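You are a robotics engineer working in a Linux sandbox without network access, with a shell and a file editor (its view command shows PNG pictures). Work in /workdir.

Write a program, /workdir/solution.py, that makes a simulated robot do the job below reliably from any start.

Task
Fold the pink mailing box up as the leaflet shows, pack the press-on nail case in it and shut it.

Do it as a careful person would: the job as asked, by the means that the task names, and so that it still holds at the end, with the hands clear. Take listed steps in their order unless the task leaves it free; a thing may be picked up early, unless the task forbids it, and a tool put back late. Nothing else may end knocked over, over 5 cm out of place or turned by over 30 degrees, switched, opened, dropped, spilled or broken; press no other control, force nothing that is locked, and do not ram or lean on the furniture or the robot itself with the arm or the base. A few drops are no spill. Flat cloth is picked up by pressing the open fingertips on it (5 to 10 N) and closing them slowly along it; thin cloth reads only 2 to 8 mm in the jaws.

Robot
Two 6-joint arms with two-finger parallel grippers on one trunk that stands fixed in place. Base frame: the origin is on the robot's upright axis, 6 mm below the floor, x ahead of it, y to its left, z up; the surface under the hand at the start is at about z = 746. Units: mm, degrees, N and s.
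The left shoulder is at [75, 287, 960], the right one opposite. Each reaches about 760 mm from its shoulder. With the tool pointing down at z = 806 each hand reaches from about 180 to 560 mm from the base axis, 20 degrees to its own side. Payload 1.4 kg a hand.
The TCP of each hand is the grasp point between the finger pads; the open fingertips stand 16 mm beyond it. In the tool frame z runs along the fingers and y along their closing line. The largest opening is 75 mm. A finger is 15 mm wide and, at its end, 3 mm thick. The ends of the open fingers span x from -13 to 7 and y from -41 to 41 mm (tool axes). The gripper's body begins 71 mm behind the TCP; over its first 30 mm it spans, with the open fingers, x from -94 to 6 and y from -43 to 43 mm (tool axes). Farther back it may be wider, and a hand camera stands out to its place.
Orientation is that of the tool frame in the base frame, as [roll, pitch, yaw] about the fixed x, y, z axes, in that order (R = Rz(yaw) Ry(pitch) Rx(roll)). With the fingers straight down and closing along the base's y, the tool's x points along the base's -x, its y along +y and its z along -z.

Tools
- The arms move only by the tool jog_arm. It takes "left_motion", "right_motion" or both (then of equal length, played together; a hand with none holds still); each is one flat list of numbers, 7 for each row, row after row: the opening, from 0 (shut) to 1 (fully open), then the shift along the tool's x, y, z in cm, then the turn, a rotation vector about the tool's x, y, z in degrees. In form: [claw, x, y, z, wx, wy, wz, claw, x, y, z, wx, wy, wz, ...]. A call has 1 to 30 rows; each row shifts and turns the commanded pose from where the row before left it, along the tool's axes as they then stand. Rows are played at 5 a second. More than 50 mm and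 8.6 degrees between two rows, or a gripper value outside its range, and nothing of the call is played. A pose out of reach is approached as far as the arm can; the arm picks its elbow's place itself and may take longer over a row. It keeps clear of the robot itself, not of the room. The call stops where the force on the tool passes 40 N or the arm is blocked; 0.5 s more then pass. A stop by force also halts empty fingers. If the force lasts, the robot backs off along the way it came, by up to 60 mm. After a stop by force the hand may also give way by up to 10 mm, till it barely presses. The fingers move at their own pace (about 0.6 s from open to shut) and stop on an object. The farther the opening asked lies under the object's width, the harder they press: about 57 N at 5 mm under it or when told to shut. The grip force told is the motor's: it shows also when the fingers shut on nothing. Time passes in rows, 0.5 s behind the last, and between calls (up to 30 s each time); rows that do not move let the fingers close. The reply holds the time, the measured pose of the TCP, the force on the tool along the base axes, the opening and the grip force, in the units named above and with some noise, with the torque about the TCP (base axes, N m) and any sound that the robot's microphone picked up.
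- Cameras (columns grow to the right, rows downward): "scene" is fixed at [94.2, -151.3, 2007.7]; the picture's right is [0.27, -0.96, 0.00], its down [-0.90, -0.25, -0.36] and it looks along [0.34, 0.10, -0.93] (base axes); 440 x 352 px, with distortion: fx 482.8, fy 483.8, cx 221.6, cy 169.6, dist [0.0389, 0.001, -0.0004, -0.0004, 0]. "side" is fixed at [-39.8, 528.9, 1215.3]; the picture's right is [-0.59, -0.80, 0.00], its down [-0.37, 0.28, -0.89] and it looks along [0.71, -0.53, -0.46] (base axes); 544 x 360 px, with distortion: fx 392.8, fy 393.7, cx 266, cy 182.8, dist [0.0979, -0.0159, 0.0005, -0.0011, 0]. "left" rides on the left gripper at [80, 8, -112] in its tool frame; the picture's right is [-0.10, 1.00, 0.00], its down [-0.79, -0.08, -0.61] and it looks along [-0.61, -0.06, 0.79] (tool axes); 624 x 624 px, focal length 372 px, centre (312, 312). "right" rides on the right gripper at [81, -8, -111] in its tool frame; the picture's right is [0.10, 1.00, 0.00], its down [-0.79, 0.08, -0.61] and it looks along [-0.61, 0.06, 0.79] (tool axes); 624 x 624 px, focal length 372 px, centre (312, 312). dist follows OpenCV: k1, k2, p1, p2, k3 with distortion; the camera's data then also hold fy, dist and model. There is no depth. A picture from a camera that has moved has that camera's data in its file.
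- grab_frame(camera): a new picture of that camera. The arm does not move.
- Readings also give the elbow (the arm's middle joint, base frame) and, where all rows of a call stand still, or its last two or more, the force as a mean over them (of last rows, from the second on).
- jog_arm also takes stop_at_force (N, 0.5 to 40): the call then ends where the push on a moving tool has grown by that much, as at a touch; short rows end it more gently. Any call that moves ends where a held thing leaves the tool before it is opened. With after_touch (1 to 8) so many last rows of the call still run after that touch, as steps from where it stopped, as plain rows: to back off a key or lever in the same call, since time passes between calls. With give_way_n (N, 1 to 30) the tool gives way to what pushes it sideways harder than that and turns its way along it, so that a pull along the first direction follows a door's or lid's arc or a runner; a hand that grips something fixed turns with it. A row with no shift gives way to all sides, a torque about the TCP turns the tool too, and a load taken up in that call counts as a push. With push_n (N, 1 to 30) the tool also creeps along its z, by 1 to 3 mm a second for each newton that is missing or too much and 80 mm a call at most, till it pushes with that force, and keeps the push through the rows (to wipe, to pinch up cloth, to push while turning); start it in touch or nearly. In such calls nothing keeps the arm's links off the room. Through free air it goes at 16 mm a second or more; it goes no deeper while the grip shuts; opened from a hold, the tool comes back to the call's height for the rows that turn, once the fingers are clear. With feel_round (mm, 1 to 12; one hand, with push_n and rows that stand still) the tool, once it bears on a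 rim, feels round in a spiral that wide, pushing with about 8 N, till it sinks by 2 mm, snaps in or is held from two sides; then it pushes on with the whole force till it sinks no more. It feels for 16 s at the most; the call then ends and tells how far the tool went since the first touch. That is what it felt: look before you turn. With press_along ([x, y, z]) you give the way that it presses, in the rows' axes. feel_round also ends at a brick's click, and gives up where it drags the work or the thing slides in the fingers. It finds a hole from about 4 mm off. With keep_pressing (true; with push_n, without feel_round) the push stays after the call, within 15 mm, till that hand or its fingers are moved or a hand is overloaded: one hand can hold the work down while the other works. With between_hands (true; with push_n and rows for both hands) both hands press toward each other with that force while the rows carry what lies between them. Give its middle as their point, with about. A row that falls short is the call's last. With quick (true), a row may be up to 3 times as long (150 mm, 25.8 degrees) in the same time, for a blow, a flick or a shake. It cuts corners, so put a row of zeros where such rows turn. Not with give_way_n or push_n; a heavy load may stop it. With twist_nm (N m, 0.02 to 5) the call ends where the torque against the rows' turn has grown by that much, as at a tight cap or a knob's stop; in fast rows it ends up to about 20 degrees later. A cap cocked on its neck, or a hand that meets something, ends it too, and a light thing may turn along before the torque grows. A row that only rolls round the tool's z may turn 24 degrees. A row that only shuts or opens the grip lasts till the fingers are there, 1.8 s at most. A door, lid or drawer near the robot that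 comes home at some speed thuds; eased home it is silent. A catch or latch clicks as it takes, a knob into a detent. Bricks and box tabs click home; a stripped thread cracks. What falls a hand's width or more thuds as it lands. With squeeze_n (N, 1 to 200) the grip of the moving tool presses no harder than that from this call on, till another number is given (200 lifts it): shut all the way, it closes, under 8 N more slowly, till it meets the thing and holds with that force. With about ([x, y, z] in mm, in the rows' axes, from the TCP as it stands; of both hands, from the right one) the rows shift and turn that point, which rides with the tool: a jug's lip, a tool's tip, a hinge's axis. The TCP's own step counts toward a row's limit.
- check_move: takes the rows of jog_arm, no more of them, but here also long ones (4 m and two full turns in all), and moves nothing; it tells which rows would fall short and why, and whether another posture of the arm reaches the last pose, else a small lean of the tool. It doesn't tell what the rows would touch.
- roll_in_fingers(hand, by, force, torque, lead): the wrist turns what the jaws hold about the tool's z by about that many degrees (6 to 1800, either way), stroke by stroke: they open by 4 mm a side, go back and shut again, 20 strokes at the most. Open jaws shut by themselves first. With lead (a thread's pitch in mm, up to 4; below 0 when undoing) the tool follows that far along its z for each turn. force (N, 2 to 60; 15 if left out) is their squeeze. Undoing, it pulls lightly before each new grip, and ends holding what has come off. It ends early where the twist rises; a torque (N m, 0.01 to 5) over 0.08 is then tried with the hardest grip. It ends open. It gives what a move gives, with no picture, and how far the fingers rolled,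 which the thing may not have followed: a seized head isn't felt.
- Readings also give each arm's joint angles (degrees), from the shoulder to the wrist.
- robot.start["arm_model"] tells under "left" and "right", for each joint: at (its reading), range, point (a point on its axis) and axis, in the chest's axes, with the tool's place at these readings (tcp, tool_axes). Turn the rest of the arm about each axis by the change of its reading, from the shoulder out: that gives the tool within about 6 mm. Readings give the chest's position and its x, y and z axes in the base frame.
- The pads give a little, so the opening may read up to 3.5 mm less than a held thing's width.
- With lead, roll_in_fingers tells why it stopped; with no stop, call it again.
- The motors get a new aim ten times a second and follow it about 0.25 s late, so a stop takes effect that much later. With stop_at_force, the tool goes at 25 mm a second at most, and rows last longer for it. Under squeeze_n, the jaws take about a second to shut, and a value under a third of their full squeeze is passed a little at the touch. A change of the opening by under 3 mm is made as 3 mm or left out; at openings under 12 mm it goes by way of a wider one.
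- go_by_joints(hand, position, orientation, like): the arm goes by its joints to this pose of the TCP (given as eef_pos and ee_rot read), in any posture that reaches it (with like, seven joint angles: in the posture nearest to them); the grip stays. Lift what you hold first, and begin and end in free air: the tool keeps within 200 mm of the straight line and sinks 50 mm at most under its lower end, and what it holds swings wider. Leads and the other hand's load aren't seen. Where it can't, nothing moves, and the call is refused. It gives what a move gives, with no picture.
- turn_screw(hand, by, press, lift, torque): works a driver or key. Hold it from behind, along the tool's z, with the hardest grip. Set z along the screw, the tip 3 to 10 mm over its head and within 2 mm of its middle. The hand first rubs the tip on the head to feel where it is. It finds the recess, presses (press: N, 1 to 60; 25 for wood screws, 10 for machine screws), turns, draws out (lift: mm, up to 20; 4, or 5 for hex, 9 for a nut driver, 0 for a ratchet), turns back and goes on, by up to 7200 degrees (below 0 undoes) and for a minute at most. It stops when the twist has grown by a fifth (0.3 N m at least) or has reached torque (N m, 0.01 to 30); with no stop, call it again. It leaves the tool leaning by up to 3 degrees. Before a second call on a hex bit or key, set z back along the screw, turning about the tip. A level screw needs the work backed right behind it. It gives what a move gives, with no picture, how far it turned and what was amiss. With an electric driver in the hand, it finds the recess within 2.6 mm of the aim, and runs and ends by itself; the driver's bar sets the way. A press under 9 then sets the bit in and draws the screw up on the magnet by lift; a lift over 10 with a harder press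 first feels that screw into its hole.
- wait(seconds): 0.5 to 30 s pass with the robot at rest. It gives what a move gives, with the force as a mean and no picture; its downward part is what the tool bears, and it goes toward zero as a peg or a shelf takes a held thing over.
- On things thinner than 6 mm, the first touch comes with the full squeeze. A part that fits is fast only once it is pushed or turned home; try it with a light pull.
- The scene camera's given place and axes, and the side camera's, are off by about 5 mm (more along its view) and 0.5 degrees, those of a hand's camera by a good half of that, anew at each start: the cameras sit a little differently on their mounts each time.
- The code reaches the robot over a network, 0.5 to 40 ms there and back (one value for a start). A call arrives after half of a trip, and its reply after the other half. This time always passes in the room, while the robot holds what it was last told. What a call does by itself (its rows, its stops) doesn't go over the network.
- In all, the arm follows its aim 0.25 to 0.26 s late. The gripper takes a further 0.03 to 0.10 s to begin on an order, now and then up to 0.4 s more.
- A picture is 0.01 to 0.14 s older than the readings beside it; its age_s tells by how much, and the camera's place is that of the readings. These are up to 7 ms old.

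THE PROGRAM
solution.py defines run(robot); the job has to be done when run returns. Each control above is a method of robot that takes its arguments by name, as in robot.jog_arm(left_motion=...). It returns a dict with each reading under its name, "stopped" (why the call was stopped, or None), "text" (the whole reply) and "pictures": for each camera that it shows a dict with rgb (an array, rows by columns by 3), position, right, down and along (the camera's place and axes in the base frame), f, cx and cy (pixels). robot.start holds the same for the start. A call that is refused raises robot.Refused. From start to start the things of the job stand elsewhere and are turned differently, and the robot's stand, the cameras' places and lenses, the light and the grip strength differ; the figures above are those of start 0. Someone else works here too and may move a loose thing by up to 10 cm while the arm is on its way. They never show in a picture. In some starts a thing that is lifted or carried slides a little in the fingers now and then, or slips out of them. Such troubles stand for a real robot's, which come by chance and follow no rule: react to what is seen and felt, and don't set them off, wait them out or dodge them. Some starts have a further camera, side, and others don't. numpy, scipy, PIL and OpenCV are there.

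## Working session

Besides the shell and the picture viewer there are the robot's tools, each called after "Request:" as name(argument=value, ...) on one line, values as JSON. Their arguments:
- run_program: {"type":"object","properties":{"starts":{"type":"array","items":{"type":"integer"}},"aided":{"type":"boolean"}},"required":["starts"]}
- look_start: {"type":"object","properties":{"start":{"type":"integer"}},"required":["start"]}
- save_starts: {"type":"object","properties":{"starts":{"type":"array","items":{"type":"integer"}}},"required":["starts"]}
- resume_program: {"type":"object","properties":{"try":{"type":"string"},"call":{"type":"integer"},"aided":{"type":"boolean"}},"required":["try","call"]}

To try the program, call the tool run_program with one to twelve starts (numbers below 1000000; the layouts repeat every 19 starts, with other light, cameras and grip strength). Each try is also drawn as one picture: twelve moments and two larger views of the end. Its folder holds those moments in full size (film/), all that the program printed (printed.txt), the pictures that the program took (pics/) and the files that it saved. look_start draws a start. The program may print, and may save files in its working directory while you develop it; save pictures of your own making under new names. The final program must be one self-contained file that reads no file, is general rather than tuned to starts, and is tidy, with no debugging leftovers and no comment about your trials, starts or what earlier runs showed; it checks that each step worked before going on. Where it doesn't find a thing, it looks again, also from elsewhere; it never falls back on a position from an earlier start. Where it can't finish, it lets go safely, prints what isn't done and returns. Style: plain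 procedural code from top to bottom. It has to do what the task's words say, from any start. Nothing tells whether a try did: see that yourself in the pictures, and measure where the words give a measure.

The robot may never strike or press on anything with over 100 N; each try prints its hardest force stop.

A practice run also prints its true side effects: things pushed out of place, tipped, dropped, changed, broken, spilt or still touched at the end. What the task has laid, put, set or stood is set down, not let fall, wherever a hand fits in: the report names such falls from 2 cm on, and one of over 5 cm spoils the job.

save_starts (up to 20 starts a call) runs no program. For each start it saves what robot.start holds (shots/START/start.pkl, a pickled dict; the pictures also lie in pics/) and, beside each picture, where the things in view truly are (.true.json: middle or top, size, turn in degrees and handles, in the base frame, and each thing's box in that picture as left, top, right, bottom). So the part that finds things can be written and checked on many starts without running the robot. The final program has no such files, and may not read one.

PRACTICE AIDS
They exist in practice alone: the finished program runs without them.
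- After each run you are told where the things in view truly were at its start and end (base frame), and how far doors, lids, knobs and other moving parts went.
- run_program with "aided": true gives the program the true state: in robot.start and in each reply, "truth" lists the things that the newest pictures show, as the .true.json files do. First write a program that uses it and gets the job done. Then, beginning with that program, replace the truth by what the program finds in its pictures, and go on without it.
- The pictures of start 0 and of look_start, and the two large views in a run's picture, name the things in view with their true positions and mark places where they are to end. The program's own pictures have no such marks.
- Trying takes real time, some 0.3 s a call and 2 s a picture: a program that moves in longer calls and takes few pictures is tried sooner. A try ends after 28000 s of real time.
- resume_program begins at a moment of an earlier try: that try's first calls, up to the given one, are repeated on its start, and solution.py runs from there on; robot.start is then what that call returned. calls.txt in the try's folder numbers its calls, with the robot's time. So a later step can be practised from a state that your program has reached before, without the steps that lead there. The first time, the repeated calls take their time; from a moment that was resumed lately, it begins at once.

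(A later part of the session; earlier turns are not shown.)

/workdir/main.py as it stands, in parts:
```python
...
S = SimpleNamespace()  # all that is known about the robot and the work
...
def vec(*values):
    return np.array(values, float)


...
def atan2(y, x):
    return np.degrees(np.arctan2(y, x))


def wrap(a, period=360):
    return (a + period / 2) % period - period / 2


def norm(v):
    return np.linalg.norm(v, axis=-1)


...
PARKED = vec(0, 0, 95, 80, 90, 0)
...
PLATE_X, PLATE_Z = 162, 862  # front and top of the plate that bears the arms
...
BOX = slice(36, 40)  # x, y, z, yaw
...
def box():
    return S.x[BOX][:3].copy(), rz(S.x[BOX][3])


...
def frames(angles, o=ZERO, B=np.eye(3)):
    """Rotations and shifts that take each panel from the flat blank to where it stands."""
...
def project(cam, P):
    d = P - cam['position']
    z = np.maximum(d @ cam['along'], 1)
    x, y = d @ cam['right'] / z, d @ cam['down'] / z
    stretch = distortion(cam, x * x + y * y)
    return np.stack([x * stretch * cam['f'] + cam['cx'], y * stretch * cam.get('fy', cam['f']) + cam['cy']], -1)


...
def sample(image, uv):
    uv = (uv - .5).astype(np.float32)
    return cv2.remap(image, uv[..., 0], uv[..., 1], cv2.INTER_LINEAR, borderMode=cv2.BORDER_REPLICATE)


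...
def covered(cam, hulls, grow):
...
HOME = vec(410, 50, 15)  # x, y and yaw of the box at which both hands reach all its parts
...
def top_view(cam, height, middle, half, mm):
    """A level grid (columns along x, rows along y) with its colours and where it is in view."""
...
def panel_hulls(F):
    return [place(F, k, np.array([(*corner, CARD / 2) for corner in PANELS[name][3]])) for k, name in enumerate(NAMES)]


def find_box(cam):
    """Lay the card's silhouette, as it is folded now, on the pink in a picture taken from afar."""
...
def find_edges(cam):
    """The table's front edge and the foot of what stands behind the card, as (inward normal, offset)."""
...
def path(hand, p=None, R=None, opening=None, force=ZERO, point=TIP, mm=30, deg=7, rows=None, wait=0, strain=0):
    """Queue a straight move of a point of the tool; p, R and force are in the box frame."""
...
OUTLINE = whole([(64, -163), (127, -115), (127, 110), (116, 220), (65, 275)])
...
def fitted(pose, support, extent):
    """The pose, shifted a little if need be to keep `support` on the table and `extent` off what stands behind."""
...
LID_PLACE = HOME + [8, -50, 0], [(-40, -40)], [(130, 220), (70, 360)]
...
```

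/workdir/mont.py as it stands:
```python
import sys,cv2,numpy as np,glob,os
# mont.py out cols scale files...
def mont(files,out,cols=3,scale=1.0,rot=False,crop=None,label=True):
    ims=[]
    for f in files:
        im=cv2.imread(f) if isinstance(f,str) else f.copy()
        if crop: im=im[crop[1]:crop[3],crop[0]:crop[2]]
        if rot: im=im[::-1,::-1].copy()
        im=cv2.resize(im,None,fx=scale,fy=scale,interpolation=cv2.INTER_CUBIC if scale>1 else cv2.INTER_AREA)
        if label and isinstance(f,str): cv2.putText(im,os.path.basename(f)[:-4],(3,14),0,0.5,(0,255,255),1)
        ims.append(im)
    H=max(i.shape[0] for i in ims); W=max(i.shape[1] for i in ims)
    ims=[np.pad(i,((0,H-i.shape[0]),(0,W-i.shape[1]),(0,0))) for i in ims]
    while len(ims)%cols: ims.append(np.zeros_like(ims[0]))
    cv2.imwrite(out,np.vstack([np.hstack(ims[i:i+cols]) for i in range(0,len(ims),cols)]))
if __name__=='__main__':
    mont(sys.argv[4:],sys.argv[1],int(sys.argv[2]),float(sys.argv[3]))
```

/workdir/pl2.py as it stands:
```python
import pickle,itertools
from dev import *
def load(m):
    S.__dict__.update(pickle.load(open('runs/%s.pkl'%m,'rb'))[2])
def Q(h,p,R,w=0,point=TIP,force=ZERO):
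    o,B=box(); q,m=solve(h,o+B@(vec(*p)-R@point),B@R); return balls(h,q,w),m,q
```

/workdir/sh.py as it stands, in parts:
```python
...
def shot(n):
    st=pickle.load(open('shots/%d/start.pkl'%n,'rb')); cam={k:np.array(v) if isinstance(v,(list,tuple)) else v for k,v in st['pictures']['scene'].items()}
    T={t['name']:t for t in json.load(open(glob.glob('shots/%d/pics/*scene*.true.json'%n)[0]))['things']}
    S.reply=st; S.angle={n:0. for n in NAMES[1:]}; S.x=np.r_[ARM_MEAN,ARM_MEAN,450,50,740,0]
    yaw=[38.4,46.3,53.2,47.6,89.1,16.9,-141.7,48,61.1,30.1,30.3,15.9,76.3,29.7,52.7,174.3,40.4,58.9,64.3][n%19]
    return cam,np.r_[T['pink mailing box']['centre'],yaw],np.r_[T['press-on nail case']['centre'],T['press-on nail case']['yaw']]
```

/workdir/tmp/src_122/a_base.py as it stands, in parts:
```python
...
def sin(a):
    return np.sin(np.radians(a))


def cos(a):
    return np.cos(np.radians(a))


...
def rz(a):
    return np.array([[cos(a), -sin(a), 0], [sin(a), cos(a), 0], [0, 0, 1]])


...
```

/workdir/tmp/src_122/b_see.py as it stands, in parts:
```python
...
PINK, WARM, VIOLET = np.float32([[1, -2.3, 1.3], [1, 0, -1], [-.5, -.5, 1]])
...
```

View /workdir/runs/124_start137/film.png

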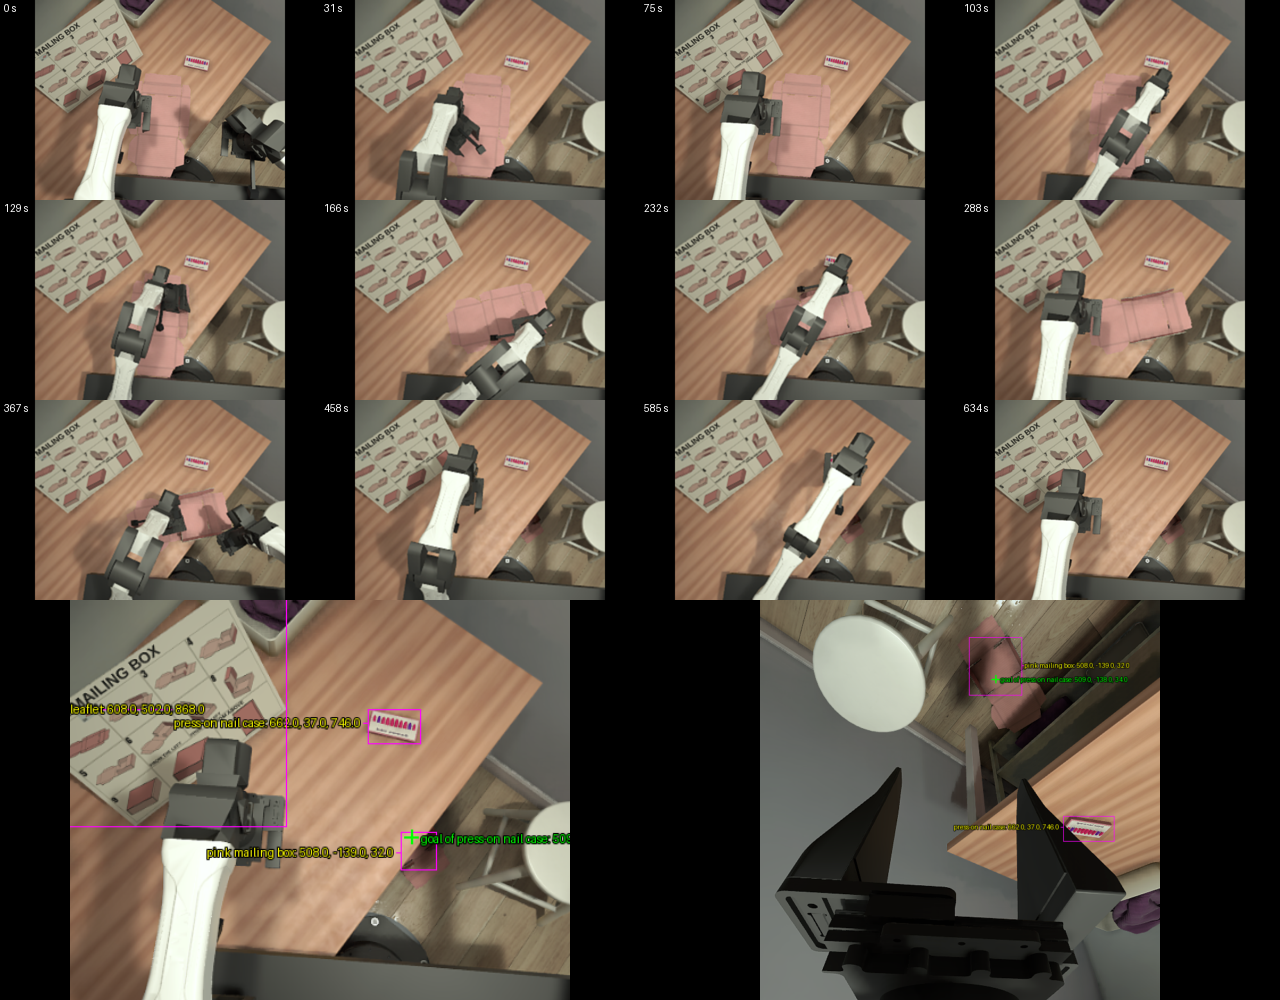

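```bash
cd /workdir && ls runs/124_start137/pics | grep png | awk '$1<="217"' | tr '\n' ' '; python3 mont.py tmp/m.png 3 0.7 $(ls runs/124_start137/pics/*.png | awk -F/ '$4>="198" && $4<="235"'); sed -n 129,200p src/f_fold.py; grep -n "^HOME\|^LID_PLACE\|^NO_EDGES\|^PLATE_X" src/*.py; sed -n 183,200p runs/124_start137/calls.txt
```

```text
000_left.png 000_right.png 000_scene.png 000_side.png 005_scene.png 007_left.png 010_left.png 012_left.png 016_left.png 020_left.png 023_left.png 027_right.png 030_right.png 032_right.png 036_right.png 039_right.png 041_scene.png 043_left.png 056_left.png 069_left.png 079_left.png 088_left.png 090_left.png 095_left.png 097_left.png 113_left.png 115_left.png 127_left.png 136_left.png 145_left.png 159_left.png 173_left.png 177_right.png 183_left.png 186_left.png 189_left.png 193_left.png 198_left.png 203_right.png 206_right.png 208_right.png 213_right.png def raise_handle():
    """Fold up the flap that is best reached where the blank lies; a side, if it can be."""
    def merit(name):
        reach = min(rate(fold_ways(name), *box()).max(), rate(handle_ways({name: 42}), *box()).max() + 6)
        return reach - {'s': 0, 'f': 9, 'w': 15}[name[0]]

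    flat = [name for name in FLAPS if name != 'inner' and S.angle[name] < 40]
    return bool(flat) and fold(max(flat, key=merit), 40, 115)


def bring_box(pose, support, extent=OUTLINE):
    """Slide the box to where the next step is best done."""
    goal = fitted(pose, support, extent)
    for tolerance in range(15, 32, 2):
        start = S.x[BOX][[0, 1, 3]]
        turn = wrap(goal[2] - start[2])
        if max(norm(seen_from_box(goal, end)[0] - end) for end in block([0], (-120, 200), [0])) < tolerance:
            return
        a, b = (pose + rz(pose[2]) @ MIDDLE for pose in (start, vec(*goal[:2], start[2] + turn)))
        middles = np.linspace(a, b, int(max(abs(turn) / 4, norm((b - a)[:2]) / 12)) + 2)[1:-1]
        stations = [start, *(fitted(m - rz(m[2]) @ MIDDLE, [(0, 0), (0, 170)], OUTLINE) for m in middles), goal]
        ways = handle_ways(S.angle)
        if not ways or longest_way(ways, stations)[2] < 2:
            need(raise_handle(), 'there is nothing to draw the box by')
            continue
        hand, (p, R), count = longest_way(ways, stations)
        park(OTHER[hand])
        hover(hand, p + 55 * UP, R, 50)
        if norm(S.x[BOX][:2] - start[:2]) > 25:
            continue
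        off_table = vec(*p[:2], max(p[2], 7 + 25 * abs(R[2, 1])))
        path(hand, off_table, mm=14)
        go(hand, p, opening=0, rows=3, wait=2, squeeze=25)
        S.dev.add('w%.1f' % width(hand))  #dev
        for station in stations[1:count]:
            S.x[BOX][[0, 1, 3]] = station
            path(hand, p, R, rows=1)
        go(hand, p, R, wait=2)
        path(hand, opening=20, wait=1)
        path(hand, off_table, opening=50, rows=2, wait=1)
        go(hand, p + 55 * UP)
        loosen(5, 2 + abs(turn) / 30)
        need(look(hand), 'the box is not where it was')
        S.dev.flush('  drew %s %d/%d %s' % (hand[0], count, len(stations), p)); S.dev.state('   to', goal)  #dev
    raise Balked('the box does not slide')


def stick_ways(end, p, yaws):
    """Ways to a point with upright fingers: for the left hand at the box's back end, for the right one at its front."""
    return [(LEFT if end > 0 else RIGHT, R, .3 * i + abs(tilt - 21) / 5, [(vec(*p), R)])
            for i, yaw in enumerate(yaws) for tilt in (21, 30) for R in [stick(end * yaw, tilt)]]


def hold_down(end):
    """Press a hand's fingertips on one end of the card and keep them there."""
    p = vec(4, end * 102, CARD)
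    hand, R = lone_way(stick_ways(end, p, (90, 120, 150, 180)))
    hover(hand, p + 55 * UP, R, 75)
    land(hand, p, PIN)
    go(hand, at(hand), force=PIN, rows=1)
    return hand


def ear(side, end):
    return ('bear' if end > 0 else 'fear') + ('R' if side > 0 else 'L')


# The sweeping fingertip's way round the back right corner: x, y, turn and lean of the tool, opening, push, rows
SWEEP = ((126, 101, 35, 0, 0, (0, 0), 4), (102, 101, 35, 8, 0, (0, 0), 2), (76, 100, 35, 15, 0, (1.5, 0), 3),
         (71, 95, 32, 15, 14, (1.5, 1), 1), (67, 89, 26, 12, 28, (1, 1.5), 1), (65, 82, 19, 8, 42, (.5, 2), 1),
         (64, 75, 12, 4, 56, (0, 2), 1), (63, 62, 0, 0, 60, (0, 2), 2), (62, 45, 0, 0, 60, (-1, 2), 3),
         (62, 45, 0, 0, 51, (-1, 2), 1), (62, 44, 0, 0, 42, (0, 0), 1))
src/a_base.py:107:PLATE_X, PLATE_Z = 162, 862  # front and top of the plate that bears the arms
src/c_find.py:6:HOME = vec(410, 50, 15)  # x, y and yaw of the box at which both hands reach all its parts
src/c_find.py:8:NO_EDGES = (vec(1, 0), 0), (vec(-1, 0), -700)
src/h_lid.py:10:LID_PLACE = HOME + [8, -50, 0], [(-40, -40)], [(130, 220), (70, 360)]
183 416.2 s jog_arm
184 416.9 s jog_arm
185 417.7 s jog_arm
186 418.4 s jog_arm
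187 419.1 s jog_arm
188 419.9 s jog_arm
189 420.6 s jog_arm
190 421.3 s jog_arm
191 422.6 s jog_arm
192 425.0 s jog_arm
193 427.4 s jog_arm
194 428.1 s go_by_joints
195 428.8 s go_by_joints
196 430.5 s jog_arm
197 434.1 s jog_arm
198 434.1 s grab_frame
199 438.6 s jog_arm
200 438.6 s grab_frame
```

View /workdir/tmp/m.png

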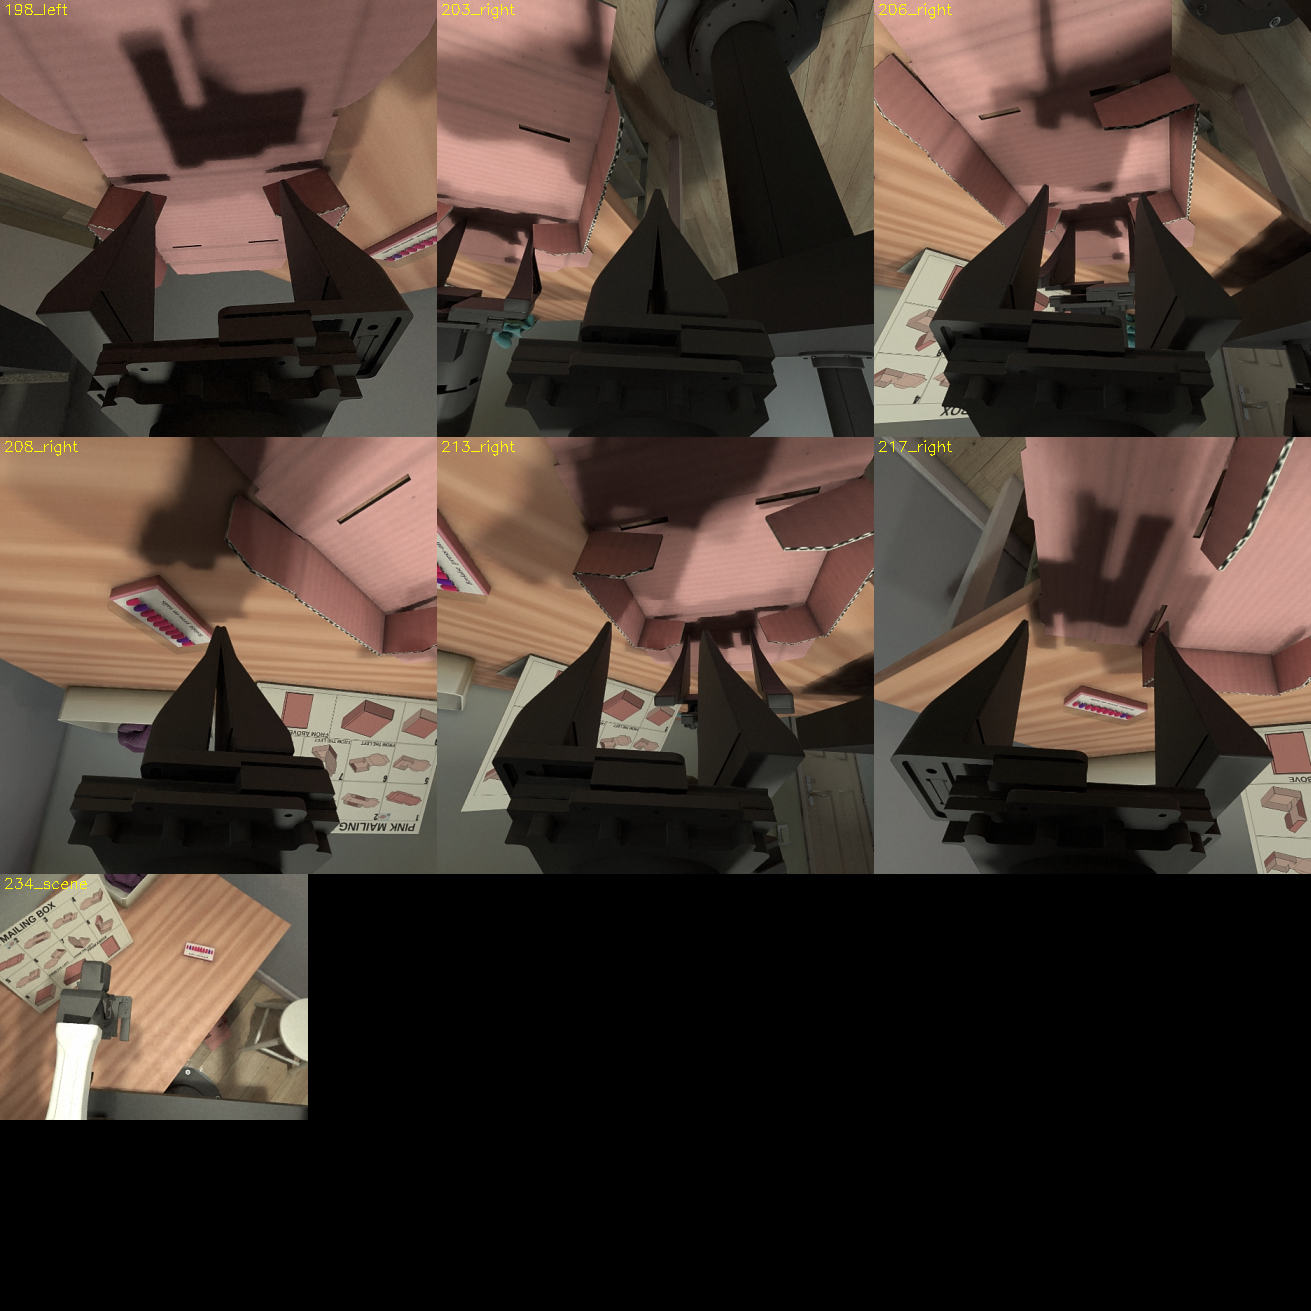

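```bash
cd /workdir && cat t23.py | head -30; grep -ln "find_edges" *.py; sed -n 1,49p src/c_find.py; grep -n "def top_view" -A18 src/*.py | head -30
```

```text
from sh import *
import glob,json,time
S.dev=Dev()
cam,b,c=shot(0)
import main
main.hand_hulls=lambda h:[]
def load(f):
    cam={k:np.array(v) if isinstance(v,list) else v for k,v in json.load(open(f[:-4]+'.json')).items()}; cam['rgb']=cv2.imread(f)[...,::-1].copy(); return cam
if __name__=='__main__':
    fs=sorted(glob.glob('shots/*/pics/000_scene.png'))
    for d in sorted(glob.glob('runs/09[0-9]_*')):
        g=sorted(glob.glob(d+'/pics/*scene.png')); fs+=g[-2:]+g[:1]
    S.x[BOX][2]=740
    out=[]
    for f in fs:
        cam=load(f); k=find_case(cam,*WORKSPACE); s=S.dev.score
        if k is None: out.append((s,0,f,cv2.resize(cam['rgb'],(120,120)))); continue
        u,v=project(cam,vec(*k[:2],753)).astype(int); crop=cv2.getRectSubPix(cam['rgb'],(60,60),(float(u),float(v)))
        cam['rgb'][max(0,v-28):v+28,max(0,u-28):u+28]=128; find_case(cam,*WORKSPACE)
        out.append((s,S.dev.score,f,cv2.resize(crop,(120,120))))
    out.sort(key=lambda o:o[0])
    print(len(out)); print(' '.join('%.2f'%o[0] for o in out[:50])); print(' '.join('%.2f'%s for s in sorted(o[1] for o in out)[-50:]))
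    print([o[2] for o in out[:12]])
    ims=[]
    for o in out[:48]:
        im=o[3][...,::-1].copy(); cv2.putText(im,'%.2f'%o[0],(2,12),0,.45,(0,255,0)); ims.append(im)
    cv2.imwrite('tmp/a.png',np.vstack([np.hstack(ims[i:i+12]) for i in range(0,48,12)]))
final.py
main.py
main_old.py
solution.py
t7.py


# ---------------------------------------------------------------- searching the table

WORKSPACE = vec(480, 30), 480  # middle and half width of the part of the table that the hands get to
HOME = vec(410, 50, 15)  # x, y and yaw of the box at which both hands reach all its parts
CASE = vec(112, 54, 22)
NO_EDGES = (vec(1, 0), 0), (vec(-1, 0), -700)


def top_view(cam, height, middle, half, mm):
    """A level grid (columns along x, rows along y) with its colours and where it is in view."""
    steps = np.arange(-half, half + .1, mm)
    P = np.stack(np.meshgrid(middle[0] + steps, middle[1] + steps, box()[0][2] + height), -1)[:, :, 0]
    uv = project(cam, P)
    seen = ((uv > 2) & (uv < vec(*cam['rgb'].shape[1::-1]) - 2)).all(-1) & (norm(P[..., :2]) < 860)
    seen &= sample(covered(cam, hand_hulls(LEFT) + hand_hulls(RIGHT), 3), uv) == 0
    return P, sample(log_colours(cam), uv), seen


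def panel_hulls(F):
    return [place(F, k, np.array([(*corner, CARD / 2) for corner in PANELS[name][3]])) for k, name in enumerate(NAMES)]


def find_box(cam):
    """Lay the card's silhouette, as it is folded now, on the pink in a picture taken from afar."""
    P, colours, seen = top_view(cam, 0, *WORKSPACE, 4)
    if seen.sum() < 1000:
        return False
    pink = colours @ PINK - np.percentile(log_colours(cam) @ PINK, 70)
    card = np.float32((np.interp(pink, (0, .2, .55, .75), (0, 1, 1, 0)) - .5) * seen)
    sight, found = box()[0] - cam['position'], []
    turns = np.arange(-180, 180, 2) if S.angle['front'] < 45 else np.arange(-70, 71, 2)
    for yaw, guess in itertools.product(S.x[BOX][3] + turns, S.guesses):
        shape = np.zeros((151, 151), np.float32)
        for hull in panel_hulls(frames({**S.angle, **guess}, ZERO, rz(yaw))):
            flat = (hull - hull[:, 2:] * sight / sight[2])[:, :2]
            cv2.fillPoly(shape, [np.rint(2 * flat + 600).astype(np.int32)], 1, shift=3)
        _, match, _, (u, v) = cv2.minMaxLoc(cv2.filter2D(card, -1, shape, borderType=cv2.BORDER_CONSTANT))
        found.append((match, match / shape.sum(), *P[v, u, :2], yaw))
    _, score, x, y, yaw = max(found)
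    S.dev.score = score  #dev
    if score < .1:
        return False
    S.x[BOX] = x, y, S.x[BOX][2], yaw
    loosen(15, 3)
    return True


src/c_find.py:11:def top_view(cam, height, middle, half, mm):
src/c_find.py-12-    """A level grid (columns along x, rows along y) with its colours and where it is in view."""
src/c_find.py-13-    steps = np.arange(-half, half + .1, mm)
src/c_find.py-14-    P = np.stack(np.meshgrid(middle[0] + steps, middle[1] + steps, box()[0][2] + height), -1)[:, :, 0]
src/c_find.py-15-    uv = project(cam, P)
src/c_find.py-16-    seen = ((uv > 2) & (uv < vec(*cam['rgb'].shape[1::-1]) - 2)).all(-1) & (norm(P[..., :2]) < 860)
src/c_find.py-17-    seen &= sample(covered(cam, hand_hulls(LEFT) + hand_hulls(RIGHT), 3), uv) == 0
src/c_find.py-18-    return P, sample(log_colours(cam), uv), seen
src/c_find.py-19-
src/c_find.py-20-
src/c_find.py-21-def panel_hulls(F):
src/c_find.py-22-    return [place(F, k, np.array([(*corner, CARD / 2) for corner in PANELS[name][3]])) for k, name in enumerate(NAMES)]
src/c_find.py-23-
src/c_find.py-24-
src/c_find.py-25-def find_box(cam):
src/c_find.py-26-    """Lay the card's silhouette, as it is folded now, on the pink in a picture taken from afar."""
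src/c_find.py-27-    P, colours, seen = top_view(cam, 0, *WORKSPACE, 4)
src/c_find.py-28-    if seen.sum() < 1000:
src/c_find.py-29-        return False
```

```bash
cd /workdir && cat sh.py; sed -n 160,180p src/b_see.py; grep -n "^PARKED\|def joints\|def width" -A2 src/*.py; ls -d runs/*_start* | awk -F_ '{print $1}' | sort | uniq -c | tail -36 | tr '\n' ' '
```

```text
import json,glob
from pl2 import *
def shot(n):
    st=pickle.load(open('shots/%d/start.pkl'%n,'rb')); cam={k:np.array(v) if isinstance(v,(list,tuple)) else v for k,v in st['pictures']['scene'].items()}
    T={t['name']:t for t in json.load(open(glob.glob('shots/%d/pics/*scene*.true.json'%n)[0]))['things']}
    S.reply=st; S.angle={n:0. for n in NAMES[1:]}; S.x=np.r_[ARM_MEAN,ARM_MEAN,450,50,740,0]
    yaw=[38.4,46.3,53.2,47.6,89.1,16.9,-141.7,48,61.1,30.1,30.3,15.9,76.3,29.7,52.7,174.3,40.4,58.9,64.3][n%19]
    return cam,np.r_[T['pink mailing box']['centre'],yaw],np.r_[T['press-on nail case']['centre'],T['press-on nail case']['yaw']]
def hand_hulls(hand):
    """Convex pieces of a hand, in the base frame."""
    rings = (((-6, 6), 2.5, 16), ((-28, 6), 7, -8), ((-65, 6), 23, -46), ((-94, 7), 24, -52), ((-94, 7), 24, -71))
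    hulls = [block((-94, 8), (-45, 45), (-66, -95)), block((-80, -8), (-36, 36), (-95, -200))]
    for s in (1, -1):
        finger = [block(xs, s * (width(hand) / 2 + vec(0, thick)), [z]) for xs, thick, z in rings]
        hulls += [np.r_[a, b] for a, b in zip(finger, finger[1:])]
    p, R = true_pose(hand, joints(hand))
    return [p + hull @ R.T for hull in hulls]


def covered(cam, hulls, grow):
    mask = np.zeros(cam['rgb'].shape[:2], np.uint8)
    for hull in hulls:
        hull = hull[(hull - cam['position']) @ cam['along'] > 5]
        if len(hull) > 2:
            cv2.fillConvexPoly(mask, cv2.convexHull(project(cam, hull).clip(-3000, 3000).astype(np.int32)), 1)
    return cv2.dilate(mask, np.ones((2 * grow + 1,) * 2, np.uint8)).astype(np.float32)


def render(cam, F):
src/a_base.py:99:PARKED = vec(0, 0, 95, 80, 90, 0)
src/a_base.py-100-STIFFNESS = vec(80, 80, 80, 10, 10, 10)  # N m a radian
src/a_base.py-101-STICTION = vec(.27, .85, .7, .55, .38, .42)  # degrees by which a joint trails its aim
--
src/a_base.py:186:def joints(hand):
src/a_base.py-187-    return np.delete(vec(*S.reply[hand + '_joint angles']), 2)
src/a_base.py-188-
--
src/a_base.py:190:def width(hand):
src/a_base.py-191-    return S.reply[hand + '_gripper_width']
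src/a_base.py-192-
      1 runs/088       6 runs/089       1 runs/090       1 runs/091       8 runs/092      10 runs/093       8 runs/094       8 runs/095       5 runs/096       1 runs/097       1 runs/098       1 runs/099       1 runs/100       1 runs/101       1 runs/102       5 runs/103      10 runs/104       9 runs/105       5 runs/106       1 runs/107       1 runs/108       1 runs/109       9 runs/110      10 runs/111       3 runs/112       1 runs/113       1 runs/114       1 runs/115       1 runs/116       1 runs/117       1 runs/118       1 runs/119       1 runs/120       6 runs/121      10 runs/122      12 runs/124 
```

```bash
cd /workdir && cat > t61.py <<'EOF'
from sh import *
import glob,json,builtins,os,re,main,sys
from multiprocessing import Pool
print=builtins.print
S.dev=Dev()
def load(f):
    cam={k:np.array(v) if isinstance(v,list) else v for k,v in json.load(open(f[:-4]+'.json')).items()}; cam['rgb']=cv2.imread(f)[...,::-1].copy(); return cam
def samples():
    out={}
    for d in sorted(glob.glob('runs/*_start*')):
        r,s=map(int,re.findall(r'\d+',d))
        if r<89: continue
        g=[f for f in sorted(glob.glob(d+'/pics/00[2-9]_scene.png'))]
        if g and open(d+'/calls.txt').readline().split()[1:2] and float(open(d+'/calls.txt').readline().split()[1])<10: out[s]=g[0]
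    return [(s,f) for s,f in sorted(out.items())]
CACHE=pickle.load(open('tmp/boxes.pkl','rb')) if os.path.exists('tmp/boxes.pkl') else {}
def prepare(s,f):
    if f:
        shot(0); S.reply=dict(S.reply)
        for h in HANDS: S.reply[h+'_joint angles']=list(np.insert(PARKED,2,0))
        cam=load(f)
    else: cam=shot(s)[0]
    S.cov=np.eye(len(S.x)); S.guesses=[{}]; S.x[BOX]=410,50,740,15
    if (s,f) in CACHE: S.x[BOX]=CACHE[s,f]
    else: find_box(cam)
    return cam
def one(a):
    cam=prepare(*a); return a,S.x[BOX].copy(),main.find_edges(cam)
def desc(e): return '%4.0f %4.0f'%(atan2(e[0][1],e[0][0]),HOME[:2]@e[0]-e[1])
if __name__=='__main__':
    R=Pool(8).map(one,samples())
    CACHE.update({a:b for a,b,e in R}); pickle.dump(CACHE,open('tmp/boxes.pkl','wb'))
    for l in range(19):
        print(l,' | '.join('%d:%s,%s'%(a[0],desc(e[0]),desc(e[1])) for a,b,e in R if a[0]%19==l).replace('  ',' '))
EOF
nproc; time python3 t61.py; ls shots | wc -l
```

```text
2
0 19: 40 226,-153 269 | 76: 38 217,-152 271 | 95: 35 133,-153 272 | 114: 40 214,-153 268
1 1: 31 130,-150 272 | 20: 35 196,-150 257 | 77: 34 193,-150 253 | 96: 33 171,-150 259 | 115: 34 192,-150 262
2 2: 50  77,-141 356 | 40: 51  96,-141 345 | 59: 51  91,-140 350 | 78: 52  84,-140 365 | 97: 52  92,-140 344 | 116: 52  75,-141 362 | 135: 52  85,-140 352
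3 3: 50 136,-122 281 | 22: 50 106,-121 287 | 79: 53 193,-121 264 | 98: 51 179,-121 266 | 117: 53 175,-122 286
4 4: 56  83,-135 355 | 42: 56  78,-135 366 | 80: 56  83,-135 355 | 99: 56  76,-136 353 | 118: 56  77,-136 364 | 137: -32 324, 170 254
5 5: 26 123,-137 265 | 43: 26 132,-138 252 | 62: 25 117,-138 267 | 81: 26 120,-138 265 | 100: 26 119,-138 270 | 119: 26 121,-137 262
6 6: 43 135,-125 264 | 25: 47 220,-125 253 | 63: 46 215,-126 265 | 82: 46 211,-126 265 | 101: 47 218,-125 258 | 120: 46 209,-126 256
7 7: 32 155,-155 299 | 45: 32 149,-155 310 | 83: 31 154,-155 304 | 102: 31 164,-155 288 | 121: 32 138,-155 318 | 140: 31 157,-155 300
8 8: 53 189,-141 257 | 27: 47 158,-141 263 | 84: 56 175,-141 265 | 103: 52 172,-142 271 | 122: -60 390, 142 197
9 9: 41 244,-147 239 | 28: 41 245,-146 242 | 85: 38 188,-147 245 | 104: 45 239,-147 267 | 123: 41 239,-146 247
10 10: 28 179,-142 212 | 48: 30 172,-142 225 | 86: 32 219,-142 230 | 105: 34 233,-142 225 | 124: 33 235,-142 214
11 11: 31  61,-158 360 | 30: 35 128,-158 378 | 68: 35 127,-159 378 | 87: 31  71,-158 354 | 106: 30  56,-158 365 | 125: 36 155,-159 283
12 12: 48 106,-145 317 | 50: 49 127,-145 292 | 88: 48 109,-145 306 | 107: 48 115,-145 301 | 126: -60 408, 142 281
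13 13: 31 100,-141 288 | 89: 36 170,-141 300 | 108: 35 187,-141 287 | 127: 35 185,-141 293
14 14: 53 149,-135 284 | 90: 53 151,-135 290 | 109: 53 140,-128 262 | 128: 53 148,-131 298
15 15: 41 147,-133 350 | 34: 48 145,-133 353 | 53: 41 161,-134 337 | 72: 42 160,-134 337 | 91: 39 149,-134 327 | 110: 40 158,-135 330 | 129: 41 166,-134 324
16 16: 34 188,-150 214 | 35: 36 190,-150 211 | 54: 34 194,-150 208 | 92: 33 181,-151 220 | 111: 37 193,-151 207 | 130: 39 180,-150 220
17 17: 38 140,-132 281 | 93: 43 213,-132 265 | 112: 36 135,-133 256 | 131: 37 124,-131 275
18 18: 48  96,-150 322 | 37: 47 103,-151 302 | 94: -78 434, 123 199 | 113: 47  94,-147 325 | 132: -80 426, 122 197
41
real	0m53.216s
user	1m31.658s
sys	0m0.943s
```

```bash
cd /workdir && cat > t62.py <<'EOF'
from t61 import *
from mont import mont
def draw(cam,edges,tag):
    im=cam['rgb'][...,::-1].copy()
    for (n,o),c in zip(edges,((0,255,0),(255,0,0))):
        p=HOME[:2]-n*(HOME[:2]@n-o); P=np.c_[p+np.outer(np.arange(-400,401,20),[-n[1],n[0]]),np.full(41,740)]
        cv2.polylines(im,[project(cam,P).astype(np.int32)],False,c)
    cv2.circle(im,tuple(project(cam,vec(410,50,740)).astype(int).tolist()),3,(0,0,255),-1)
    cv2.putText(im,tag,(3,16),0,.6,(0,255,255),2); return im
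if __name__=='__main__':
    D=dict(samples()); ims=[]
    for s in map(int,sys.argv[1:]):
        cam=prepare(s,D.get(s)); ims.append(draw(cam,main.find_edges(cam),'%d (%d)'%(s,s%19)))
    mont(ims,'tmp/m.png',4,.85)
EOF
python3 t62.py 137 122 126 132 95 1 22 79 6 85 10 87 30 125 93 131
```

```text
(no output)
```

View /workdir/tmp/m.png

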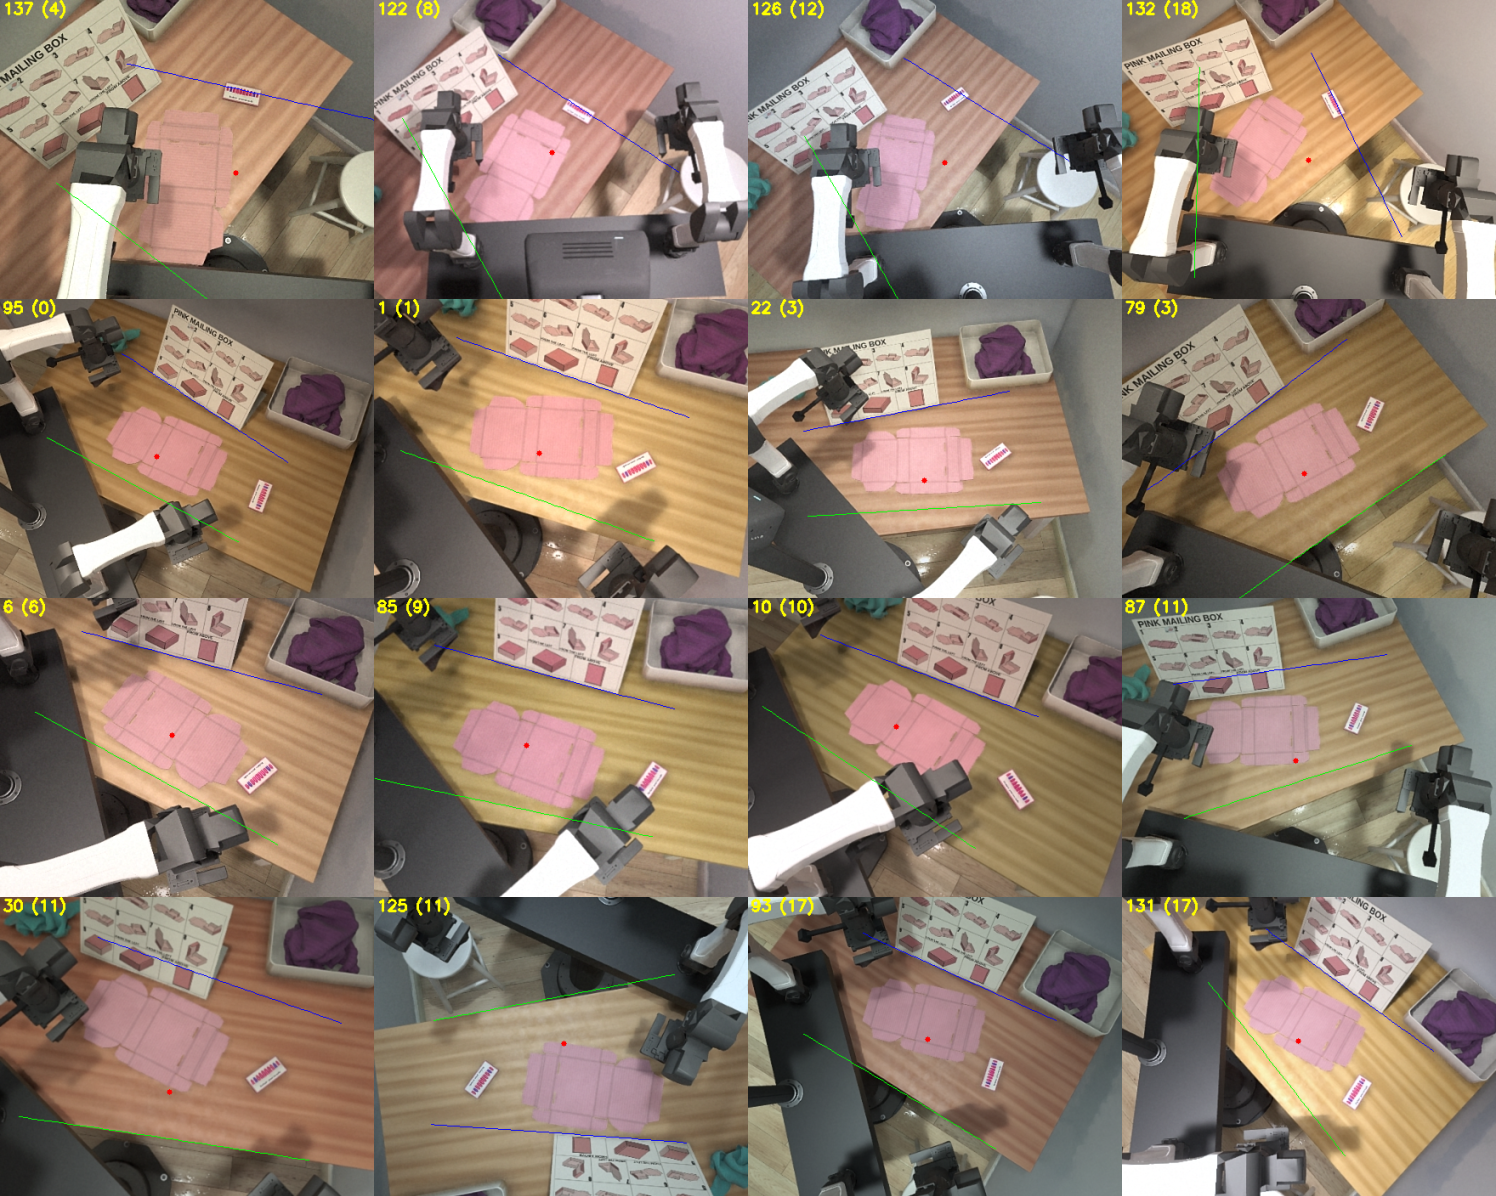

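```bash
cd /workdir && cat > t63.py <<'EOF'
from t62 import *
FRONT={0:(40,219),1:(34,193),2:(52,86),3:(53,182),4:(56,79),5:(26,122),6:(46,214),7:(31.5,153),8:(53,178),9:(41,243),10:(33,230),11:(35,135),12:(48,114),13:(35,181),14:(53,147),15:(41,157),16:(35,189),17:(43,213),18:(47,98)}
BACK={0:(-153,270),1:(-150,260),2:(-140,353),3:(-121,277),4:(-135,358),5:(-138,264),6:(-125,260),7:(-155,303),8:(-141,264),9:(-147,245),10:(-142,221),11:(-159,285),12:(-145,304),13:(-141,292),14:(-135,287),15:(-134,338),16:(-150,213),17:(-132,269),18:(-150,316)}
def edge(h,g): n=vec(cos(h),sin(h)); return n,HOME[:2]@n-g
if __name__=='__main__':
  for l in (2,4,18,12,5,11,14):
    S.edges=edge(*FRONT[l]),edge(*BACK[l]); n,o=S.edges[0]; s='%d '%l
    for name,pl,pts in (('tray',(HOME,[(-86,0),(-30,-95)],OUTLINE),[(-86,0),(4,-102),(-33,-102)]),('inner',(HOME,[(-15,-125)],OUTLINE),[(0,-119),(0,-160)]),('lid',LID_PLACE,[(0,0),(-86,-69),(0,-69)])):
        g=fitted(*pl); s+='| %s %s '%(name,(g-pl[0])[:2])+' '.join('%.0f'%((g[:2]+rz(g[2])[:2,:2]@p)@n-o) for p in pts)+' back %.0f'%(g[:2]@S.edges[1][0]+(np.array(pl[2])@rz(g[2])[:2,:2].T@S.edges[1][0]).min()-S.edges[1][1])
    print(s)
  D=dict(samples()); ims=[]
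  for s in (137,122,87,125,85,131):
    cam=prepare(s,D.get(s)); P,c,seen=top_view(cam,0,HOME[:2],420,4)
    for L,k in ((c@WARM,200),(c@PINK,300),(c.mean(-1),150)):
        ims.append(cv2.applyColorMap((((L-np.median(L[seen]))*k+128).clip(0,255)*seen).astype(np.uint8)[::-1],cv2.COLORMAP_TURBO))
  mont(ims,'tmp/m.png',6,1)
EOF
python3 t63.py; grep -n "^PINK\|^WARM\|WARM.*=\|def log_colours" -A2 src/b_see.py | head; grep -n "def balls" -A14 src/a_base.py
```

```text
2 | tray [ 4. 28.] 42 52 23 back 134| inner [ 4. 32.] 42 17 back 131| lid [ 4. 36.] 82 -28 41 back 137
4 | tray [ 4. 40.] 49 50 23 back 116| inner [ 4. 48.] 43 16 back 111| lid [ 4. 48.] 84 -26 39 back 110
18 | tray [ 0. 12.] 34 56 25 back 141| inner [ 4. 12.] 46 25 back 138| lid [ 4. 20.] 84 -25 48 back 138
12 | tray [0. 0.] 42 62 31 back 120| inner [0. 0.] 49 27 back 120| lid [0. 4.] 85 -25 48 back 126
5 | tray [0. 0.] 38 106 70 back 61| inner [0. 0.] 99 91 back 61| lid [0. 0.] 107 10 94 back 66
11 | tray [0. 0.] 54 104 69 back 147| inner [0. 0.] 94 80 back 147| lid [0. 0.] 113 8 89 back 143
14 | tray [0. 0.] 79 87 58 back 77| inner [0. 0.] 74 48 back 77| lid [0. 0.] 112 2 69 back 76
88:PINK, WARM, VIOLET = np.float32([[1, -2.3, 1.3], [1, 0, -1], [-.5, -.5, 1]])
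89-
90-
--
108:def log_colours(cam):
109-    return np.log(cv2.GaussianBlur(cam['rgb'].astype(np.float32), (0, 0), .7) + 12)
110-
159:def balls(hand, q, opening):
160-    """Middles and radii of balls that stand for the hand, its camera, the wrist and the forearm."""
161-    p, R, (_, _, elbow, bend, wrist, _), axes = chain(hand, q)
162-    on_hand = [(-44, 0, -95, 28), (*WRIST, 34), (92, 0, -128, 24), (45, 0, -125, 10)]
163-    for y in (1, -1):
164-        on_hand += [(0, y * opening / 2, 8, 6), (-18, y * (opening / 2 + 4), -25, 10),
165-                    (-5, y * 48, -68, 8), (-48, y * 48, -62, 8), (-88, y * 48, -68, 12)]
166-    on_hand, out = np.array(on_hand), 70 * SIDE[hand] * axes[4]
167-    on_arm = [wrist + out, (wrist + bend) / 2 + out, bend, (2 * bend + elbow) / 3]
168-    return np.r_[p + on_hand[:, :3] @ R.T, on_arm], np.r_[on_hand[:, 3], 34, 30, 51, 35]
169-
170-
171-def clearance(a, b):
172-    return (norm(a[0][:, None] - b[0]) - a[1][:, None] - b[1]).min()
173-
```

View /workdir/tmp/m.png

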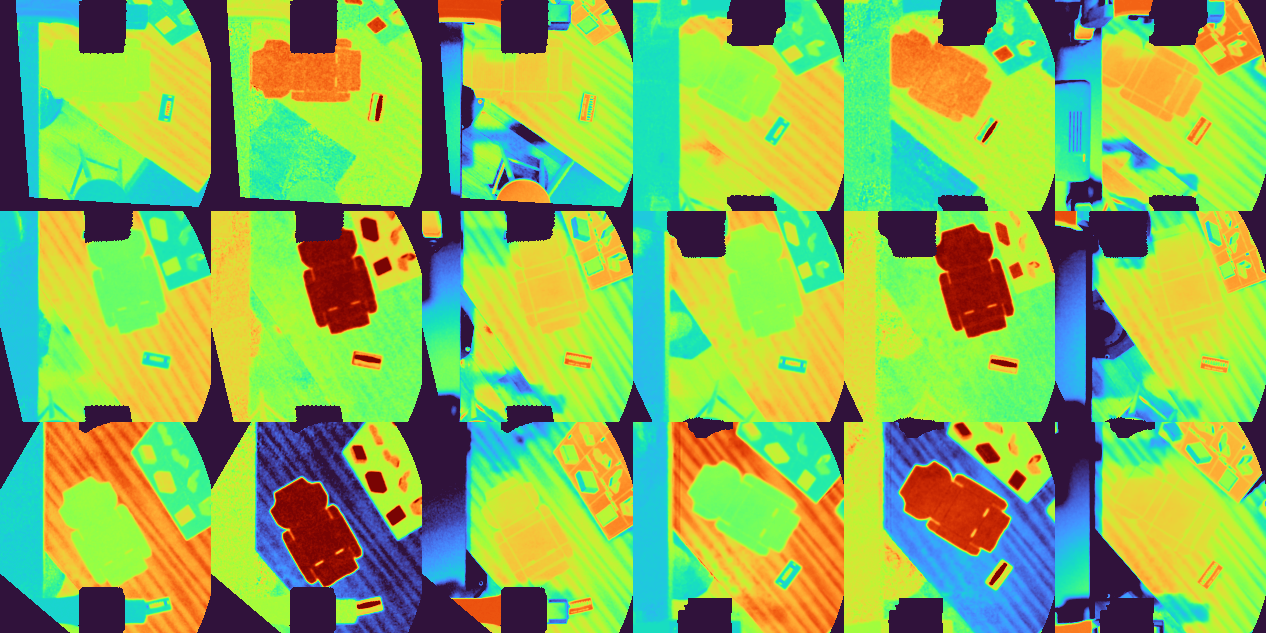

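```bash
cd /workdir && cat > t64.py <<'EOF'
from t63 import *
K=dict(a=2.,b=3.5,ring=51,depth=12,floor=.01,bright=1)
def find_edges(cam,dbg=None):
    P, colours, seen = top_view(cam, 0, HOME[:2], 440, 4)
    hulls, size = panel_hulls(frames(S.angle, *box())), len(P)
    card = sample(covered(cam, hulls, 5), project(cam, P)) > 0
    seen &= ~card & (P[..., 0] > PLATE_X + 68)
    colours = cv2.blur(colours, (3, 3))
    ring = colours[seen & (cv2.dilate(np.uint8(card), np.ones((K['ring'],)*2)) > 0)]
    hues = ring @ np.c_[WARM, PINK]
    odd = norm(hues - np.median(hues, 0))
    for _ in range(3):
        wood = ring[odd < np.percentile(odd,60)] if _==0 else ring[odd<3]
        whiten = np.linalg.cholesky(np.linalg.inv(np.cov(wood.T) + K['floor']**2 * np.eye(3) + (.1*K['bright'])**2))
        odd = norm((ring - wood.mean(0)) @ whiten)
    other = np.interp(norm((colours - wood.mean(0)) @ whiten), (K['a'], K['b']), (0, 1))
    layers = np.float32(np.dstack([seen * (1 - other) + card, seen * other]))
    if dbg is not None: dbg.append(layers)
    corners = np.concatenate(hulls)[:, :2] - HOME[:2]
    def border(heading):
        normal = vec(cos(heading), sin(heading))
        turned = cv2.warpAffine(layers, cv2.getRotationMatrix2D((size // 2, size // 2), heading, 1), (size, size))
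        d=K['depth']; ramp = np.r_[np.zeros(d+1), np.arange(d, 0, -1)][None]; ramp/=ramp.sum()
        inner, outer = (cv2.filter2D(turned, -1, k) for k in (ramp, ramp[:, ::-1]))
        length = ((inner @ [1, -1]).clip(0) * (outer @ [-K.get('w',.3), 1]).clip(0)).sum(0)
        offsets = 4 * (np.arange(size) - size // 2)
        length *= offsets < (corners @ normal).min() + 20
        return length.max(), heading, (normal, HOME[:2] @ normal + offsets[length.argmax()])
    s1, heading, front = max(map(border, range(-70, 71)))
    s2, _, back = max(map(border, range(heading + 155, heading + 206)))
    S.dev.score=s1,s2
    return front, back
def err(a):
    cam=prepare(*a); e=find_edges(cam); l=a[0]%19
    return np.r_[a[0],bool(a[1]),[v for (n,o),(h,g) in zip(e,(FRONT[l],BACK[l])) for v in (wrap(atan2(n[1],n[0])-h),HOME[:2]@n-o-g)],S.dev.score]
def test(A):
    R=np.array(Pool(2).map(err,A)); print(K,len(R),'rms',np.sqrt((R[:,2:6]**2).mean(0)).round(1),'min score',np.sort(R[:,6:],0)[:3].T.round())
    for r in R:
        if abs(r[2])>4 or abs(r[3])>22 or abs(r[4])>7 or abs(r[5])>28: print('  ',int(r[0])%19,r.round())
if __name__=='__main__':
    A=samples()+[(int(s),None) for s in os.listdir('shots')]
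    new=[a for a in A if a not in CACHE]
    if new: CACHE.update({a:b for a,b,e in Pool(2).map(one,new)}); pickle.dump(CACHE,open('tmp/boxes.pkl','wb'))
    test(A)
EOF
time python3 t64.py
```

```text
{'a': 2.0, 'b': 3.5, 'ring': 51, 'depth': 12, 'floor': 0.01, 'bright': 1} 142 rms [15.3 35.1 16.8 20.7] min score [[11. 13. 20.]
 [18. 21. 22.]]
   5 [  5.   1.  37.  58.   1.  -4.  23. 106.]
   10 [  10.    1. -103.   94. -133.   43.   35.   22.]
   14 [ 14.   1.   1.   5.  21.   5. 130.  43.]
   16 [ 16.   1.   4. -45.   0.  -5.  24. 107.]
   17 [ 17.   1.  -2. -29.   1.  11.  62. 103.]
   1 [ 20.   1.  -9. -61.   0.  -4.  41. 104.]
   9 [ 28.   1. -18. -87.  -0.  -5.  48. 106.]
   16 [ 35.   1.  35. 195.  15.  -9.  32.  26.]
   5 [ 43.   1.  39.  78.   1. -16.  24. 107.]
   10 [  48.    1. -102.  102. -101.  123.   21.   18.]
   16 [ 54.   1.  10. -29.   0.  -9.  32. 106.]
   5 [ 62.   1.   8.  86.   1.   0.  38. 106.]
   5 [ 81.   1.   3.  78.  -0.  -4.  27. 104.]
   8 [84.  1. -6. -2.  1.  0. 36. 79.]
   9 [ 85.   1.  29. -27.  12. -41.  24.  32.]
   16 [ 92.   1.   4. -49.   0.   7.  27. 106.]
   0 [ 95.   1.  30. -35.  20. -66.  23.  22.]
   5 [100.   1.   5.  78.   1.   0.  44. 106.]
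   9 [104.   1.  -1. -23.  -0.  19.  30. 104.]
   14 [109.   1.   0. -11.  25.  -3. 134.  35.]
   16 [111.   1.  15.  -9.   0.  -9.  31. 104.]
   5 [119.   1.   6.  82.   1.  -4.  28. 108.]
   6 [120.   1.  -6. -46.   1.  -4.  69. 108.]
   7 [ 121.    1.   36.   -1.   37. -131.   64.   21.]
   8 [122.   1.   0.   6.  26.  -4. 101.  48.]
   9 [123.   1. -14. -79.   1.  -1.  46.  95.]
   14 [128.   1.   1.   1.  20.  17. 126.  38.]
   16 [130.   1.  25. -13.   5.  -1.  30.  65.]
   17 [131.   1.  -8. -57.   2.   3.  47. 106.]
   4 [137.   1.   0.  -7.  36. -46. 134.  32.]
   14 [ 33.   0.   0.  -7.  25.   5. 134.  34.]
   5 [  5.   0.   5.  82.   1.  -4.  77. 106.]
   17 [ 17.   0.  -2. -29.   2.   7. 101.  86.]
   16 [ 35.   0.   5. -53. -15.  15.  24.  77.]
   7 [ 26.   0.  -6. -57.  -0.  -7.  50. 103.]
   14 [14.  0.  1.  5. 26. 13. 77. 40.]
   5 [ 24.   0.   4.  78.   1.  -4.  51. 105.]
   4 [118.   0.   0.  -7.  36. -26.  73.  38.]
   12 [ 31.   0.   1.  10.  37. -16. 130.  44.]
   1 [ 20.   0.  36. -77.  15. -48.  28.  24.]
   18 [ 37.   0.  19. 130.  11.  16.  30.  46.]
   16 [ 16.   0.  35.  35.  15. -21.  11.  64.]
   4 [  4.   0.   1.   9.  37. -62.  80.  36.]
   0 [38.  0. -5. 13.  0.  6. 13. 82.]
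real	0m32.858s
user	0m56.016s
sys	0m1.035s
```

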